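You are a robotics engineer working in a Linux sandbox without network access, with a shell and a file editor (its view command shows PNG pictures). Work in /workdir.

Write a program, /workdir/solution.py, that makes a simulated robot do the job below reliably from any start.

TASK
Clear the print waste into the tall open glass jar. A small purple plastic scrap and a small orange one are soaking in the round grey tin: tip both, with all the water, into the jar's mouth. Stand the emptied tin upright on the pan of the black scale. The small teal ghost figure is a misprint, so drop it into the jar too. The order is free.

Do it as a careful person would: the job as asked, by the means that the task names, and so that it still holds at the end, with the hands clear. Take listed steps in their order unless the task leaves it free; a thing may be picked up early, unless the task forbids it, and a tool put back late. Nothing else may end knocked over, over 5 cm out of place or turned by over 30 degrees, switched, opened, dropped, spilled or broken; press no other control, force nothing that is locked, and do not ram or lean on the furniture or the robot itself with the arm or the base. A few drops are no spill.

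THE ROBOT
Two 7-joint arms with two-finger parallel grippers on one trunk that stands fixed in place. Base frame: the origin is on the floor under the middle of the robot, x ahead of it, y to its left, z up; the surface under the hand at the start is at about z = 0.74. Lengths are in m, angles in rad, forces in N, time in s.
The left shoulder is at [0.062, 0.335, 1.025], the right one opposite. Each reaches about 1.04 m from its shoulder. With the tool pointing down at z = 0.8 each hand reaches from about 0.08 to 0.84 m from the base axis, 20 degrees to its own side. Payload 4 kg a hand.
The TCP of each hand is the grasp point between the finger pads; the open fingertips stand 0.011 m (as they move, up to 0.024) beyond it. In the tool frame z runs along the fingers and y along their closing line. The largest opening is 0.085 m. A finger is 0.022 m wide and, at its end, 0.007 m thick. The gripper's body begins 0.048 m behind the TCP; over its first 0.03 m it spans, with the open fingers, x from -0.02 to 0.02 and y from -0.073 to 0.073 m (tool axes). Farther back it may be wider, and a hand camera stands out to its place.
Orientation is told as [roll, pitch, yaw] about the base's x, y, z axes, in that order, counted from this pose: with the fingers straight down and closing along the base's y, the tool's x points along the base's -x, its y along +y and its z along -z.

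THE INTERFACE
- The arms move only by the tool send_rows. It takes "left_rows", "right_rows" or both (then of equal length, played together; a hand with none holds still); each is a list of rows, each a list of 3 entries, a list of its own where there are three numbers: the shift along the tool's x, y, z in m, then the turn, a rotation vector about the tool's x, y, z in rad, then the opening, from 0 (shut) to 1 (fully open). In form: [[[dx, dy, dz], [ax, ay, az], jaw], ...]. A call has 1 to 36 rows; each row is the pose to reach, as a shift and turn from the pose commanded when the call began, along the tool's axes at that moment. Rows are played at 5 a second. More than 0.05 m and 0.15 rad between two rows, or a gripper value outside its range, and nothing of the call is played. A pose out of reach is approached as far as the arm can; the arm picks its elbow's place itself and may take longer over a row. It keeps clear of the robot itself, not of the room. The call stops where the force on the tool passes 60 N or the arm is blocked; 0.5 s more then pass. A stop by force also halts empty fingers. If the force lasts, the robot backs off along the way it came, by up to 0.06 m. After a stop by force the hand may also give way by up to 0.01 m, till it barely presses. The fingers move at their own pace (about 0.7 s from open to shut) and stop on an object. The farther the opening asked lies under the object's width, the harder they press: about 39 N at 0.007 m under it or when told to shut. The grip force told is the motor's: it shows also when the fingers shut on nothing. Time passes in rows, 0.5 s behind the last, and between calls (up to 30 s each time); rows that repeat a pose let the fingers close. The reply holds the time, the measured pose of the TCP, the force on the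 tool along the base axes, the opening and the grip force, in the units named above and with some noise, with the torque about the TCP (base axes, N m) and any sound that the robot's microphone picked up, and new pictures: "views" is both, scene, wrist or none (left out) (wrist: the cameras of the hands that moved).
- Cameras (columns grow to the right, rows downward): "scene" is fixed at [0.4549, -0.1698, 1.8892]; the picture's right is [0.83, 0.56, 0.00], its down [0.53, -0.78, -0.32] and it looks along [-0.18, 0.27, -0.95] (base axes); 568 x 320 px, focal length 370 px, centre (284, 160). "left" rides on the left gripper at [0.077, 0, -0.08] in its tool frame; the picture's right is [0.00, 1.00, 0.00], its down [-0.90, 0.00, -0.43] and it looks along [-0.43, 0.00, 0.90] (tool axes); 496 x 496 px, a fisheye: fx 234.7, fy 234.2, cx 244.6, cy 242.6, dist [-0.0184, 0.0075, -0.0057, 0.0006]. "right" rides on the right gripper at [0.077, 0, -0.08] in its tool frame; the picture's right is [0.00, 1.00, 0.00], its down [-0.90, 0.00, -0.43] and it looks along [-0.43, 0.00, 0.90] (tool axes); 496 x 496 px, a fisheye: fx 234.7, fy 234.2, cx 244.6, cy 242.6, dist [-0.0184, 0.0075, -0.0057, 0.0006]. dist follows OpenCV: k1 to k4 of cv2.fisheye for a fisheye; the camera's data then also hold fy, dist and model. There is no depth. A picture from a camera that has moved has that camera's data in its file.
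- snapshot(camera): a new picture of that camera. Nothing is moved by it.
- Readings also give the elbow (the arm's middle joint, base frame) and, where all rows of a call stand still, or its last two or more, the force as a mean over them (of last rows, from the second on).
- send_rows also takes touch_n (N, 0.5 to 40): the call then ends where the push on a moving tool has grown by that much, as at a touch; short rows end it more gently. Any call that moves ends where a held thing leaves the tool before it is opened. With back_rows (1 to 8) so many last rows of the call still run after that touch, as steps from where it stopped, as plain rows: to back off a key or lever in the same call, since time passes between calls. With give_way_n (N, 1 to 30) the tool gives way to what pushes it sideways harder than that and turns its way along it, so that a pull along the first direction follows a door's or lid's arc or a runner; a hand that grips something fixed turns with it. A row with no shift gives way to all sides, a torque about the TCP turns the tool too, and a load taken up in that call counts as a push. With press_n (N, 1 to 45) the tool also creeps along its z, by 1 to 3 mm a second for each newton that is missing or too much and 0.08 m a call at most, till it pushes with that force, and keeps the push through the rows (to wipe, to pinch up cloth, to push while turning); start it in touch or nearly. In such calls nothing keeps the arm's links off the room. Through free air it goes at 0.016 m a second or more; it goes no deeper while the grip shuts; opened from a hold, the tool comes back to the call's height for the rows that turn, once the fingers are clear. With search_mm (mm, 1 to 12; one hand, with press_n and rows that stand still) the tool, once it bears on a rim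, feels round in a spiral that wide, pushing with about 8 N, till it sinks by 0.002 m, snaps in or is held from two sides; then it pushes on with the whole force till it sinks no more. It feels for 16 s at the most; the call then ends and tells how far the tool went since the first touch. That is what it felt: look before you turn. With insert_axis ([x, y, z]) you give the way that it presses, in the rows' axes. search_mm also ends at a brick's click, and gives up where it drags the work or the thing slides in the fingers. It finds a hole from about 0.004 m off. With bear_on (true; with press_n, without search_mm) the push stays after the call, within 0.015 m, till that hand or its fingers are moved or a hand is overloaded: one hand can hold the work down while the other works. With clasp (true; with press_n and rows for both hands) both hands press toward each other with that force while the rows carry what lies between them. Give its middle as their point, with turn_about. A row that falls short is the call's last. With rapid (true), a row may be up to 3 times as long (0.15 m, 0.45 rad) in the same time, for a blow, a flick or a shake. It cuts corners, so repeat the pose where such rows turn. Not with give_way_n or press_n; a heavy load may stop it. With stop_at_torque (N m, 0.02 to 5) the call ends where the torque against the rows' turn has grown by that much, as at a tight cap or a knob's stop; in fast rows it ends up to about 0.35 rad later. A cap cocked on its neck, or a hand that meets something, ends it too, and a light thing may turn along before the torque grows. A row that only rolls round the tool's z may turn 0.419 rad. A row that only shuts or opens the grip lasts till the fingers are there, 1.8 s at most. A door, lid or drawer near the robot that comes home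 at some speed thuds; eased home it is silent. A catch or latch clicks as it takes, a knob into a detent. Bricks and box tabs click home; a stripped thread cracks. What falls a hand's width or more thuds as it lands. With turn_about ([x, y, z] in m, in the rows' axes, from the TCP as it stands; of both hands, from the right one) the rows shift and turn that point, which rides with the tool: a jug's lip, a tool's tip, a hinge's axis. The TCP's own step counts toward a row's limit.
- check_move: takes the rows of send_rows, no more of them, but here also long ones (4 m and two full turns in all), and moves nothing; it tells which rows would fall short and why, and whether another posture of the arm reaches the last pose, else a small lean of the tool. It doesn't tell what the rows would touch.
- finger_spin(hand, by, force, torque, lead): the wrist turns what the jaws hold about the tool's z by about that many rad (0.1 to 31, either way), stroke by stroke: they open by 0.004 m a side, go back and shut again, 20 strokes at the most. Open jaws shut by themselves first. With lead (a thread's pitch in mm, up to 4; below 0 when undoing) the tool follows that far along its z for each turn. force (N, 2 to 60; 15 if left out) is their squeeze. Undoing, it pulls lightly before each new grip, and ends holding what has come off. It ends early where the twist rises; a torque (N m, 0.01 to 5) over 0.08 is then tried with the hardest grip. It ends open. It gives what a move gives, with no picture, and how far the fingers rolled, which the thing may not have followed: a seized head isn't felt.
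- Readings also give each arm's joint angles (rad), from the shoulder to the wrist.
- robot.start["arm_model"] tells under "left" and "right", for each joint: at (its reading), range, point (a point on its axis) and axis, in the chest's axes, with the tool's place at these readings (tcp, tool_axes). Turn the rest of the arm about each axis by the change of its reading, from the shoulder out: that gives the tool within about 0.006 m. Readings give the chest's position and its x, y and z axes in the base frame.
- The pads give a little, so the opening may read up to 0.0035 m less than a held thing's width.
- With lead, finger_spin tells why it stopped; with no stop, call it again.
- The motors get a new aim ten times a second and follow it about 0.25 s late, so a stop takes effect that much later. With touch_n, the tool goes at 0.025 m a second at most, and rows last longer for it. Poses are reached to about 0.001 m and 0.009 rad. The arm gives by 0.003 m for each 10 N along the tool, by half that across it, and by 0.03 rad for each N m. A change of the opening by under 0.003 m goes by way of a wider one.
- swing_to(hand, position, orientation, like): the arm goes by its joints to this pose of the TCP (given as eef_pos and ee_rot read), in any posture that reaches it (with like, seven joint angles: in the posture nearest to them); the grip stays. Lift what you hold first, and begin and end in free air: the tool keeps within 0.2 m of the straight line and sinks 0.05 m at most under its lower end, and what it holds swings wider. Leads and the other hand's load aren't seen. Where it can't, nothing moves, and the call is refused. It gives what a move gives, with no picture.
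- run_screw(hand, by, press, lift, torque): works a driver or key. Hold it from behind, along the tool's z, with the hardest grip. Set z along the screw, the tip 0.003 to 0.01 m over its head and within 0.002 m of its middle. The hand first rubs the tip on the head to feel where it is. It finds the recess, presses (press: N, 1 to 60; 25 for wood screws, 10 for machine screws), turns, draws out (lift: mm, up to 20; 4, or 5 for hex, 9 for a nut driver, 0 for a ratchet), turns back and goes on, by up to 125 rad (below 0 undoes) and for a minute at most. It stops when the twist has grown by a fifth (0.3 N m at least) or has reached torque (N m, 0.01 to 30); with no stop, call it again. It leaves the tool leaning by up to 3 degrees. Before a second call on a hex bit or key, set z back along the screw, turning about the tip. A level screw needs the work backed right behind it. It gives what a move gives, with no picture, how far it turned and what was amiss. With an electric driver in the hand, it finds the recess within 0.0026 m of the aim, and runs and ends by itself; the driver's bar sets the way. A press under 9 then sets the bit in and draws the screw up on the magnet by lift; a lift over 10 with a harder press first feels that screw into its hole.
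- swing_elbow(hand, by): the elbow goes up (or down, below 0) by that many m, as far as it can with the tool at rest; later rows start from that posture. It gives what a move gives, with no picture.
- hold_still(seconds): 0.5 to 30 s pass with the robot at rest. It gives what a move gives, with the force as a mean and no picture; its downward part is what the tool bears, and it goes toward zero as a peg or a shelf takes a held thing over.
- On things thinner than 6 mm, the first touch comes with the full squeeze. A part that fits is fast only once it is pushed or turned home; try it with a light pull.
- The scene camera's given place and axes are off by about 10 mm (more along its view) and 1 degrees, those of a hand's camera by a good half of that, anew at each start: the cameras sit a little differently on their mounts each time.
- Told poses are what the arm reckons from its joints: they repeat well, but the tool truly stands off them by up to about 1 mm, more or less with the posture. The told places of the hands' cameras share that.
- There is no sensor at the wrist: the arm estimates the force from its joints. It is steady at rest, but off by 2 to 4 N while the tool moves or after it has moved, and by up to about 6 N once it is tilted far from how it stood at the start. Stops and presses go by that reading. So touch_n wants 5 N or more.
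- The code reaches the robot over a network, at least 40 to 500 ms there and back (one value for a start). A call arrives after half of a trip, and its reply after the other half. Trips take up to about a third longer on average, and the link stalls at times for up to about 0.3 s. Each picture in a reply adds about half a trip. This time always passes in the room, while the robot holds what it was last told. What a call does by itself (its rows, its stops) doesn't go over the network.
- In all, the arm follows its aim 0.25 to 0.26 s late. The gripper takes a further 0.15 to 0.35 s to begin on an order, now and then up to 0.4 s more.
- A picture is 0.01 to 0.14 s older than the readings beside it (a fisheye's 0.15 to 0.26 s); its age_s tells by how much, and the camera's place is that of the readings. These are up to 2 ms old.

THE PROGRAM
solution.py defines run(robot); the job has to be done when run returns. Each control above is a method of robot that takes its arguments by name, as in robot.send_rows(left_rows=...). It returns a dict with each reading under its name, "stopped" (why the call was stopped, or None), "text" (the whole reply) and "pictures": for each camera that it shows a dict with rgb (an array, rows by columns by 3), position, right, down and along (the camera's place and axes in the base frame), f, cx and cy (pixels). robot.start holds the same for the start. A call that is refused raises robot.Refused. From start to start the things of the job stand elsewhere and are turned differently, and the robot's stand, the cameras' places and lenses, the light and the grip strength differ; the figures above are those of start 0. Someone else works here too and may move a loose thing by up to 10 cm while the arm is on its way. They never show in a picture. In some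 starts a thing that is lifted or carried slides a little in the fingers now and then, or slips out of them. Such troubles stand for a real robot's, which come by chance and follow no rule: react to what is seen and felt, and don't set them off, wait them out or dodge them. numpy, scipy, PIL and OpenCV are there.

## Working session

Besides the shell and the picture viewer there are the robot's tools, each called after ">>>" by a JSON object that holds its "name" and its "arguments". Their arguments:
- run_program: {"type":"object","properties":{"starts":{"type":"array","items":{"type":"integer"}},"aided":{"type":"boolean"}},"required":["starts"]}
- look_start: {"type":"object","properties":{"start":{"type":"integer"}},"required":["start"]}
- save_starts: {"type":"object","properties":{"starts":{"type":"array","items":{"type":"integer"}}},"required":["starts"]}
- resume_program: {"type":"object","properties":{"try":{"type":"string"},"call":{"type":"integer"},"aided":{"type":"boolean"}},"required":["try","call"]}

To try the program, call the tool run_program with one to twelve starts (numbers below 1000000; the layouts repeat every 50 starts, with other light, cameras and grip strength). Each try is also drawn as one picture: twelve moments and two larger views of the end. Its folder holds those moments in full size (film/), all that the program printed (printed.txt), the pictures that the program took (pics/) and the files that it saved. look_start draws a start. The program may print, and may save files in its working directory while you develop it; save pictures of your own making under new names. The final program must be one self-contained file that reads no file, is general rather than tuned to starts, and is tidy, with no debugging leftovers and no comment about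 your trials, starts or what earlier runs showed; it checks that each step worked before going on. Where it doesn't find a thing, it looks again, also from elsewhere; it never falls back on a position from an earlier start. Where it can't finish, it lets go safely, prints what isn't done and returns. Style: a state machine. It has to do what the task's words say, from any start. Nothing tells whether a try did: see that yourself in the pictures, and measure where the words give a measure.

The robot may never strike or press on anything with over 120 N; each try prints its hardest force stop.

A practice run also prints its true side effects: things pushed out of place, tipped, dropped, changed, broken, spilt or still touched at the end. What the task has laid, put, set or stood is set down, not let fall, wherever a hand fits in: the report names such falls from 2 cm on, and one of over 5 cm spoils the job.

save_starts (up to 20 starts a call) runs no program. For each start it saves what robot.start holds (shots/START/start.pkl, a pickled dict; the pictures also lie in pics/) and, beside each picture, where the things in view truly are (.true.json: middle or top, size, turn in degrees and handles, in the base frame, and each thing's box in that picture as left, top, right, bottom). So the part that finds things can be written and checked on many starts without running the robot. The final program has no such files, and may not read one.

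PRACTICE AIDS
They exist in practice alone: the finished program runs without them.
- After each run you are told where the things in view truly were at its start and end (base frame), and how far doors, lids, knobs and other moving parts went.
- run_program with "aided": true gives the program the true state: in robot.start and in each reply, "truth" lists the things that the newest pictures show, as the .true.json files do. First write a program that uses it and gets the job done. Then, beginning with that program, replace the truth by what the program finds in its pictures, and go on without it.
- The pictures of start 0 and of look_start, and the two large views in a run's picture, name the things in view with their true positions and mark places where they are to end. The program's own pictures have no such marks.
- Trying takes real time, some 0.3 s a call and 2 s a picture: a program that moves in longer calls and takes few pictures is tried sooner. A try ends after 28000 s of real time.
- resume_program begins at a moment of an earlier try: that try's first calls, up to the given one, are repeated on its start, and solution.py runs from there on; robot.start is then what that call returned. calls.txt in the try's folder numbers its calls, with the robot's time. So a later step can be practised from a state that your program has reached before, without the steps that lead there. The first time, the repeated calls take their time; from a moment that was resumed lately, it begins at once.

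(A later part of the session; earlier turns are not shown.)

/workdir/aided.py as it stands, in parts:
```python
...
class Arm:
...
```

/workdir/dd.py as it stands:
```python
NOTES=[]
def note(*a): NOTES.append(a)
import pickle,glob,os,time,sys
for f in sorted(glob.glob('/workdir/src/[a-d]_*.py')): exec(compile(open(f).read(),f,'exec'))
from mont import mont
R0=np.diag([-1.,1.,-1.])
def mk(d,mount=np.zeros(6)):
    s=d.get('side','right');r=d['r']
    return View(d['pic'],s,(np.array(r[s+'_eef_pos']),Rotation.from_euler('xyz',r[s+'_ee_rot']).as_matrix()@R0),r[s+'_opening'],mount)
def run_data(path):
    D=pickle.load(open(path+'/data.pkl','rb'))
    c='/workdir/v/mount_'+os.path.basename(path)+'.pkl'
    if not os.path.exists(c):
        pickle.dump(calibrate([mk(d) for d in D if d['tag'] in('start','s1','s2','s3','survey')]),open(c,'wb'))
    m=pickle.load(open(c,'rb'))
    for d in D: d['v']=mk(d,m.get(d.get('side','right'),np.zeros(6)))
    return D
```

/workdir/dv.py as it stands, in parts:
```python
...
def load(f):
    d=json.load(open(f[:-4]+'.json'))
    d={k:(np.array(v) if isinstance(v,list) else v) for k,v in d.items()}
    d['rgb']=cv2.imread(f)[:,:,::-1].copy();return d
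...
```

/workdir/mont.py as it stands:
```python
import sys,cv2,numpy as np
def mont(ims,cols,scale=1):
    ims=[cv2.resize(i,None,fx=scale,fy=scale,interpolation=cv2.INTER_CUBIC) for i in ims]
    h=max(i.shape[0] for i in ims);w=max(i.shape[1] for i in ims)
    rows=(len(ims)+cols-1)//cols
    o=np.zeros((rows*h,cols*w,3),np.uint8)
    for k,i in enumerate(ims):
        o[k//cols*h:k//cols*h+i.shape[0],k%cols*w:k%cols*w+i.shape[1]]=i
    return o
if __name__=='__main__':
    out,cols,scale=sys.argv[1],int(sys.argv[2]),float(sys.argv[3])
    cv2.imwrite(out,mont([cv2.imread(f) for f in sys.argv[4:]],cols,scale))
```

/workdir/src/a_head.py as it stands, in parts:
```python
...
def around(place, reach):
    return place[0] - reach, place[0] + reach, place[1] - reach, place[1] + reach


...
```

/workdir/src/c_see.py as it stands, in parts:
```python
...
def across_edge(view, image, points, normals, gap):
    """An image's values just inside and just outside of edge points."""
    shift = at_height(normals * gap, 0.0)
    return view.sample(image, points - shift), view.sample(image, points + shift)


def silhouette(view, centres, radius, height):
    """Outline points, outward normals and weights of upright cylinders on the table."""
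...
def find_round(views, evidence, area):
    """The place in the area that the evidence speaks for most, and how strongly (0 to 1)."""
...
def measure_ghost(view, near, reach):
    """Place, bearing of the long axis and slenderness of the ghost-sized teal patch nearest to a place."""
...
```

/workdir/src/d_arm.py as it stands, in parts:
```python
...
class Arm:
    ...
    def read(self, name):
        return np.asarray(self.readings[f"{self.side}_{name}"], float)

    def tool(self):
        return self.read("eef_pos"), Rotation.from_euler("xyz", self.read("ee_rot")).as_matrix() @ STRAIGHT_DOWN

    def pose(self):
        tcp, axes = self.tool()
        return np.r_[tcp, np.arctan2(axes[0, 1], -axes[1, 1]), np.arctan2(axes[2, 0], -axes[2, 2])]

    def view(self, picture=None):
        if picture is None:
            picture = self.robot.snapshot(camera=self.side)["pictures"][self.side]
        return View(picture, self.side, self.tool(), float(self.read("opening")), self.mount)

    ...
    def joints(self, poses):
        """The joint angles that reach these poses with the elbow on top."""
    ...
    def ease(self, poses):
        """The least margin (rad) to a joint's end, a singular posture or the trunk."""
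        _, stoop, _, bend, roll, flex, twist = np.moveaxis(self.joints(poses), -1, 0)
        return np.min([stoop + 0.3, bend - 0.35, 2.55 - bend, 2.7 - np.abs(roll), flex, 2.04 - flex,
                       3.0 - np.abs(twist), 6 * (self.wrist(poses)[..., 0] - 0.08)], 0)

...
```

```bash
cd /workdir && cat > t6.py <<'E'
from dd import *
np.set_printoptions(precision=2,suppress=True,linewidth=200)
class Rb: pass
for s in (0,3,4,9):
    st=pickle.load(open(f'shots/{s}/start.pkl','rb'));rb=Rb();rb.start=st
    for side in('left','right'):
        a=Arm(rb,side,dict(st));print(s,side,a.shoulder,a.pose(),a.read('joint angles'),a.joints(a.pose()))
print({k:(v if k!='pictures' and k!='text' else '') for k,v in st.items() if k!='arm_model'})
for side in ('left','right'):
  for k,v in st['arm_model'][side].items(): print(side,k,np.array(v).tolist() if not isinstance(v,str) else v)
D=pickle.load(open('runs/006_start9/data.pkl','rb'))
for d in D:
    a=Arm(rb,'right',d['r']);print(d['tag'],a.read('joint angles'),a.joints(a.pose()),'%.2f'%a.ease(a.pose()))
E
python3 t6.py
```

```text
0 left [0.06 0.33 1.02] [ 0.33  0.18  1.22 -3.14  0.  ] [ 0.43  0.02 -0.08  1.29  0.    1.83  2.63] [ 0.53  0.02  0.    1.29 -0.    1.83  2.61]
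0 right [ 0.06 -0.33  1.02] [ 0.37 -0.07  1.15  3.14  0.  ] [0.7  0.22 0.   1.25 0.   1.66 2.44] [0.71 0.22 0.   1.25 0.   1.66 2.43]
3 left [0.06 0.33 1.02] [0.33 0.18 1.19 3.14 0.  ] [ 0.6  -0.01  0.1   1.39 -0.    1.76  2.64] [ 0.52 -0.    0.    1.39 -0.    1.76  2.62]
3 right [ 0.06 -0.33  1.02] [ 0.36 -0.12  1.16 -3.14 -0.  ] [ 0.46  0.13 -0.19  1.37  0.02  1.64  2.5 ] [0.64 0.12 0.   1.37 0.   1.64 2.51]
4 left [0.06 0.33 1.02] [0.35 0.15 1.23 3.14 0.  ] [ 0.53  0.1  -0.04  1.16  0.01  1.89  2.57] [0.59 0.1  0.   1.15 0.   1.89 2.56]
4 right [ 0.06 -0.33  1.02] [ 0.33 -0.18  1.18  3.14  0.  ] [ 0.42  0.   -0.09  1.43  0.    1.71  2.63] [0.53 0.   0.   1.43 0.   1.71 2.61]
9 left [0.06 0.33 1.02] [0.32 0.19 1.22 3.14 0.  ] [ 0.72 -0.02  0.24  1.32  0.01  1.84  2.66] [ 0.5  -0.02  0.    1.32 -0.    1.84  2.64]
9 right [ 0.06 -0.33  1.02] [ 0.37 -0.09  1.16  3.14  0.  ] [ 0.66  0.19 -0.01  1.3   0.    1.66  2.47] [ 0.69  0.19  0.    1.3  -0.    1.66  2.45]
{'stopped': None, 'text': '', 'time': 0.0, 'left_eef_pos': [0.3228, 0.1929, 1.2196], 'left_ee_rot': [0.0, 0.0, 0.0], 'left_contact_force': [0.0, 0.0, 0.0], 'left_wrist_torque': [0.0, 0.0, 0.0], 'left_opening': 0.0853, 'left_grasp_force': 0.1, 'left_joint angles': [0.719, -0.023, 0.236, 1.325, 0.005, 1.84, 2.66], 'left_elbow': [0.0582, 0.34, 1.4449], 'right_eef_pos': [0.3662, -0.0851, 1.1552], 'right_ee_rot': [0.002, 0.0, 0.0], 'right_contact_force': [0.0, 0.0, 0.0], 'right_wrist_torque': [0.0, 0.0, 0.0], 'right_opening': 0.0853, 'right_grasp_force': 0.1, 'right_joint angles': [0.661, 0.188, -0.012, 1.299, 0.002, 1.655, 2.468], 'right_elbow': [0.1249, -0.2861, 1.438], 'chest position': [-0.0, 0.0, 1.025], 'chest axes': [[1.0, -0.0002, 0.0], [0.0002, 1.0, 0.0], [0.0, 0.0, 1.0]], 'pictures': ''}
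left at [0.7189, -0.02304, 0.23492, 1.32418, 0.00541, 1.8394, 2.65936]
left range [[-3.05433, 3.05433], [-2.19911, 2.19911], [-3.05433, 3.05433], [0.03491, 2.53073], [-3.05433, 3.05433], [-2.04204, 2.04204], [-3.05433, 3.05433]]
left point [[0.06, 0.33, -0.1284], [0.0635, 0.334, 0.0], [0.0641, 0.342, 0.2103], [0.0575, 0.3396, 0.4207], [0.2325, 0.2407, 0.4761], [0.3229, 0.1931, 0.5043], [0.3228, 0.1929, 0.3368]]
left axis [[0.0, 0.0, -1.0], [0.6586, 0.7525, 0.0], [-0.0173, 0.0152, 0.9997], [0.4654, 0.8851, -0.0054], [0.8539, -0.4474, 0.2658], [0.4642, 0.8858, -0.0001], [0.0002, -0.0002, -1.0]]
left slides [False, False, False, False, False, False, False]
left tcp [0.3229, 0.1929, 0.1948]
left tool_axes [[-1.0, 0.0005, -0.0002], [0.0005, 1.0, -0.0002], [0.0002, -0.0002, -1.0]]
right at [0.66131, 0.18815, -0.01187, 1.298, 0.0014, 1.65422, 2.46877]
right range [[-3.05433, 3.05433], [-2.19911, 2.19911], [-3.05433, 3.05433], [0.03491, 2.53073], [-3.05433, 3.05433], [-2.04204, 2.04204], [-3.05433, 3.05433]]
right point [[0.06, -0.33, -0.1284], [0.0633, -0.3342, 0.0], [0.0983, -0.3151, 0.2067], [0.1253, -0.286, 0.4134], [0.2838, -0.1516, 0.431], [0.3662, -0.0856, 0.4399], [0.3662, -0.0853, 0.2725]]
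right axis [[0.0, 0.0, 1.0], [-0.6142, 0.7891, 0.0], [-0.1476, -0.1149, -0.9824], [-0.6233, 0.782, 0.0022], [-0.7793, -0.6209, -0.0846], [-0.6232, 0.782, 0.0009], [-0.0004, -0.0014, 1.0]]
right slides [False, False, False, False, False, False, False]
right tcp [0.3662, -0.0851, 0.1304]
right tool_axes [[-1.0, 0.0, -0.0004], [0.0, 1.0, 0.0014], [0.0004, 0.0014, -1.0]]
start [ 0.66  0.19 -0.01  1.3   0.    1.66  2.47] [ 0.69  0.19  0.    1.3  -0.    1.66  2.45] 0.38
s1 [ 0.18  0.39  0.24  1.75 -0.85  1.23  2.05] [ 0.02  0.39  0.    1.75 -0.78  1.16  1.97] 0.69
s2 [ 1.39  0.76  1.08  1.05 -0.62  1.36 -0.12] [ 0.94  0.62  0.    1.02  0.16  1.25 -0.57] 0.67
s3 [ 1.49  0.54  1.52  1.76 -0.51  1.29 -0.47] [ 0.52  0.22  0.    1.72  0.1   1.16 -1.16] 0.52
gtop [ 1.14  0.57  1.01  1.59 -0.49  1.27  0.47] [ 0.52  0.43  0.    1.57 -0.    1.15 -0.  ] 0.73
gpre [ 0.98  0.86  0.86  1.49 -0.69  1.11  0.54] [ 0.52  0.73  0.    1.47  0.    0.94 -0.  ] 0.94
gat [ 0.94  0.97  0.78  1.53 -0.79  0.98  0.61] [ 0.52  0.85  0.    1.52 -0.    0.77 -0.  ] 0.77
gjar [ 1.52  0.46  0.9   1.61 -0.47  1.07  0.42] [ 0.93  0.37  0.    1.58 -0.    0.99  0.  ] 0.67
gover [ 1.31  0.77  0.83  1.16 -0.55  1.44  0.37] [ 0.93  0.69  0.    1.13 -0.    1.33 -0.  ] 0.71
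jtop [ 1.56  0.41  0.9   1.78 -0.57  0.76  0.51] [ 0.93  0.32  0.    1.75  0.    0.66 -0.  ] 0.62
ttop [ 0.53  0.44  0.27  1.75 -0.78  1.07  1.93] [ 0.36  0.44  0.    1.75 -0.67  0.99  1.82] 0.74
tpre [ 0.11  0.79 -0.07  1.91 -1.08  0.85  2.54] [ 0.17  0.79  0.    1.92 -1.14  0.89  2.57] 0.43
tat [ 0.17  0.91 -0.15  1.9  -1.22  0.71  2.63] [ 0.29  0.9   0.    1.92 -1.32  0.81  2.69] 0.31
tshut [ 0.16  0.92 -0.16  1.9  -1.22  0.72  2.65] [ 0.28  0.91  0.    1.91 -1.32  0.82  2.7 ] 0.30
tlift [ 0.24  0.49 -0.04  1.8  -0.93  1.03  2.09] [ 0.28  0.49  0.    1.81 -0.95  1.04  2.1 ] 0.74
tover [ 1.46  0.99  0.92  0.8  -0.39  1.69 -1.81] [ 1.17  0.9   0.    0.76  0.29  1.67 -2.16] 0.37
pour45 [ 1.37  0.82  0.83  1.03 -0.57  1.5  -1.68] [ 1.03  0.74  0.    1.01  0.    1.4  -2.03] 0.64
pour70 [ 1.14  0.7   0.68  1.31 -0.88  1.36 -1.33] [ 0.79  0.64  0.    1.28 -0.46  1.17 -1.61] 0.87
pour100 [ 0.78  0.77  0.47  1.48 -1.26  1.51 -0.9 ] [ 0.52  0.74  0.    1.47 -1.04  1.26 -1.  ] 0.78
pour132 [ 0.47  1.03  0.19  1.48 -1.46  1.78 -0.6 ] [ 0.37  1.03  0.    1.48 -1.37  1.65 -0.62] 0.39
sfar [ 1.4   0.42  0.41  1.63 -0.02  0.64 -0.31] [ 1.13  0.42  0.    1.61  0.3   0.67 -0.59] 0.67
snear [ 0.76  0.69  0.08  1.41 -0.21  0.26  0.19] [ 0.73  0.69  0.    1.41  0.01  0.26 -0.02] 0.26
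sover [ 0.74  1.17  0.07  0.93 -0.21  0.26  0.17] [ 0.73  1.17  0.    0.93 -0.01  0.26  0.01] 0.26
sopen [ 0.74  1.21  0.07  0.93 -0.21  0.23  0.17] [ 0.73  1.21  0.    0.93 -0.01  0.23  0.01] 0.23
sout [ 0.73  1.02  0.04  1.2  -0.2   0.15  0.19] [ 0.73  1.02  0.    1.2  -0.02  0.14  0.02] 0.14
sup [ 0.77  0.84  0.11  1.08 -0.18  0.45  0.13] [ 0.73  0.84  0.    1.07  0.01  0.44 -0.02] 0.44
jend [ 0.99  0.35  0.1   1.82 -0.08  0.57  0.08] [ 0.93  0.36  0.    1.81  0.    0.57 -0.01] 0.57
```

```bash
cd /workdir && cat > t7.py <<'E'
from dd import *
np.set_printoptions(precision=1,suppress=True,linewidth=200)
def ghost_evidence(view, centres, gap):
    points, normals, weights = silhouette(view, centres, RR, HH)
    inner, outer = across_edge(view, np.dstack([view.teal, view.free]), points, normals, 2*gap)
    weights = weights * (inner[..., 1] * outer[..., 1] > 0.9)
    return np.sum((inner[..., 0]-outer[..., 0]) * weights, 1), np.sum(weights, 1)
RR,HH=0.019,0.048
ims=[]
for p in sorted(glob.glob('runs/006*')):
    D=run_data(p);o=p[14:]
    for d in D:
        if d['tag'] in('gtop','gpre','gat'):
            v=d['v'];c=np.array(d['truth']['ghost']['centre'])
            g,s=find_round([v],ghost_evidence,around(c+0.007,0.05))
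            m=measure_ghost(v,c[:2],0.05)
            o+=f" | {d['tag']} {(v.tool[1].T@np.r_[g-c[:2],0]*1000)[:2]}/{s:.2f} m{None if m is None else (v.tool[1].T@np.r_[m[0]-c[:2],0]*1000)[:2]}"
            if p[14:] in('5','9','11') and len(ims)<12:
                im=v.rgb[...,::-1].copy();e=v.teal^ndimage.binary_erosion(v.teal);im[e]=(0,0,255);e=v.free^ndimage.binary_erosion(v.free);im[e]=(0,255,255);ims.append(im[80:440,68:428])
    print(o)
cv2.imwrite('v/a.png',mont(ims,4))
E
python3 t7.py
```

```text
0 | gtop [-3.4  1.9]/0.79 m[-3.5  2. ] | gpre [-3.2  0.4]/0.83 m[-10.    0.7] | gat [-4.3  0.5]/0.75 mNone
1 | gtop [-0.1  0.5]/0.76 m[-0.2  0.4] | gpre [ 0.1 -0.5]/0.80 m[-7.3 -0.4] | gat [ 1.1 -0.8]/0.75 mNone
11 | gtop [-1.1  1.9]/0.79 m[-1.3  2. ] | gpre [0.8 3.1]/0.79 m[-3.2  2.2] | gat [-0.6  2.5]/0.73 m[-11.6   1.1]
13 | gtop [-0.7  2.4]/0.64 m[-2.   2.4] | gpre [-0.1  1.5]/0.70 m[-5.   2.5] | gat [-1.9  4.3]/0.71 m[-16.1   3.8]
15 | gtop [-0.7  0.9]/0.77 m[-0.7  0.9] | gpre [ 0.8 -1.9]/0.79 m[-3.6 -1. ] | gat [-8.8  1.1]/0.73 m[-23.9  -0.5]
2 | gtop [-2.4 -1.7]/0.75 m[-2.3 -1.5] | gpre [-1.9 -1.1]/0.79 m[-6.1 -0.7] | gat [-3.5  0.3]/0.76 m[-18.3  -0.8]
3 | gtop [ 1.9 -0.8]/0.68 m[ 1.8 -0.9] | gpre [ 4.5 -0.1]/0.79 m[-0.5 -0.5] | gat [ 2.7 -2.4]/0.72 m[-12.6  -0.1]
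5 | gtop [-3.  -0.1]/0.69 m[-2.8 -0.4] | gpre [ 3.3 -9.9]/0.71 m[ 2.7 -9.2] | gtop [-2.3  1.3]/0.71 m[-2.   0.9] | gpre [-0.1 -1. ]/0.77 m[-4.6 -0.3] | gat [-2.6 -0.6]/0.75 m[-16.7  -0.8]
6 | gtop [0.4 0.4]/0.79 m[ 0.3 -0.1] | gpre [ 2.8 -0.7]/0.79 m[-1.3 -0.3] | gat [ 1.8 -1.1]/0.75 m[-9.6 -0.1]
7
8 | gtop [-0.6  2. ]/0.70 m[-0.6  2.7] | gpre [0.4 1.5]/0.78 m[-3.8  2.3] | gat [-1.2  3.9]/0.74 m[-13.9   2.8]
9 | gtop [1.1 0.1]/0.70 m[ 1.8 -0.7] | gpre [ 3.7 -1.4]/0.73 m[-0.8 -0.2] | gat [2.7 0.4]/0.73 m[-8.7  0. ]
```

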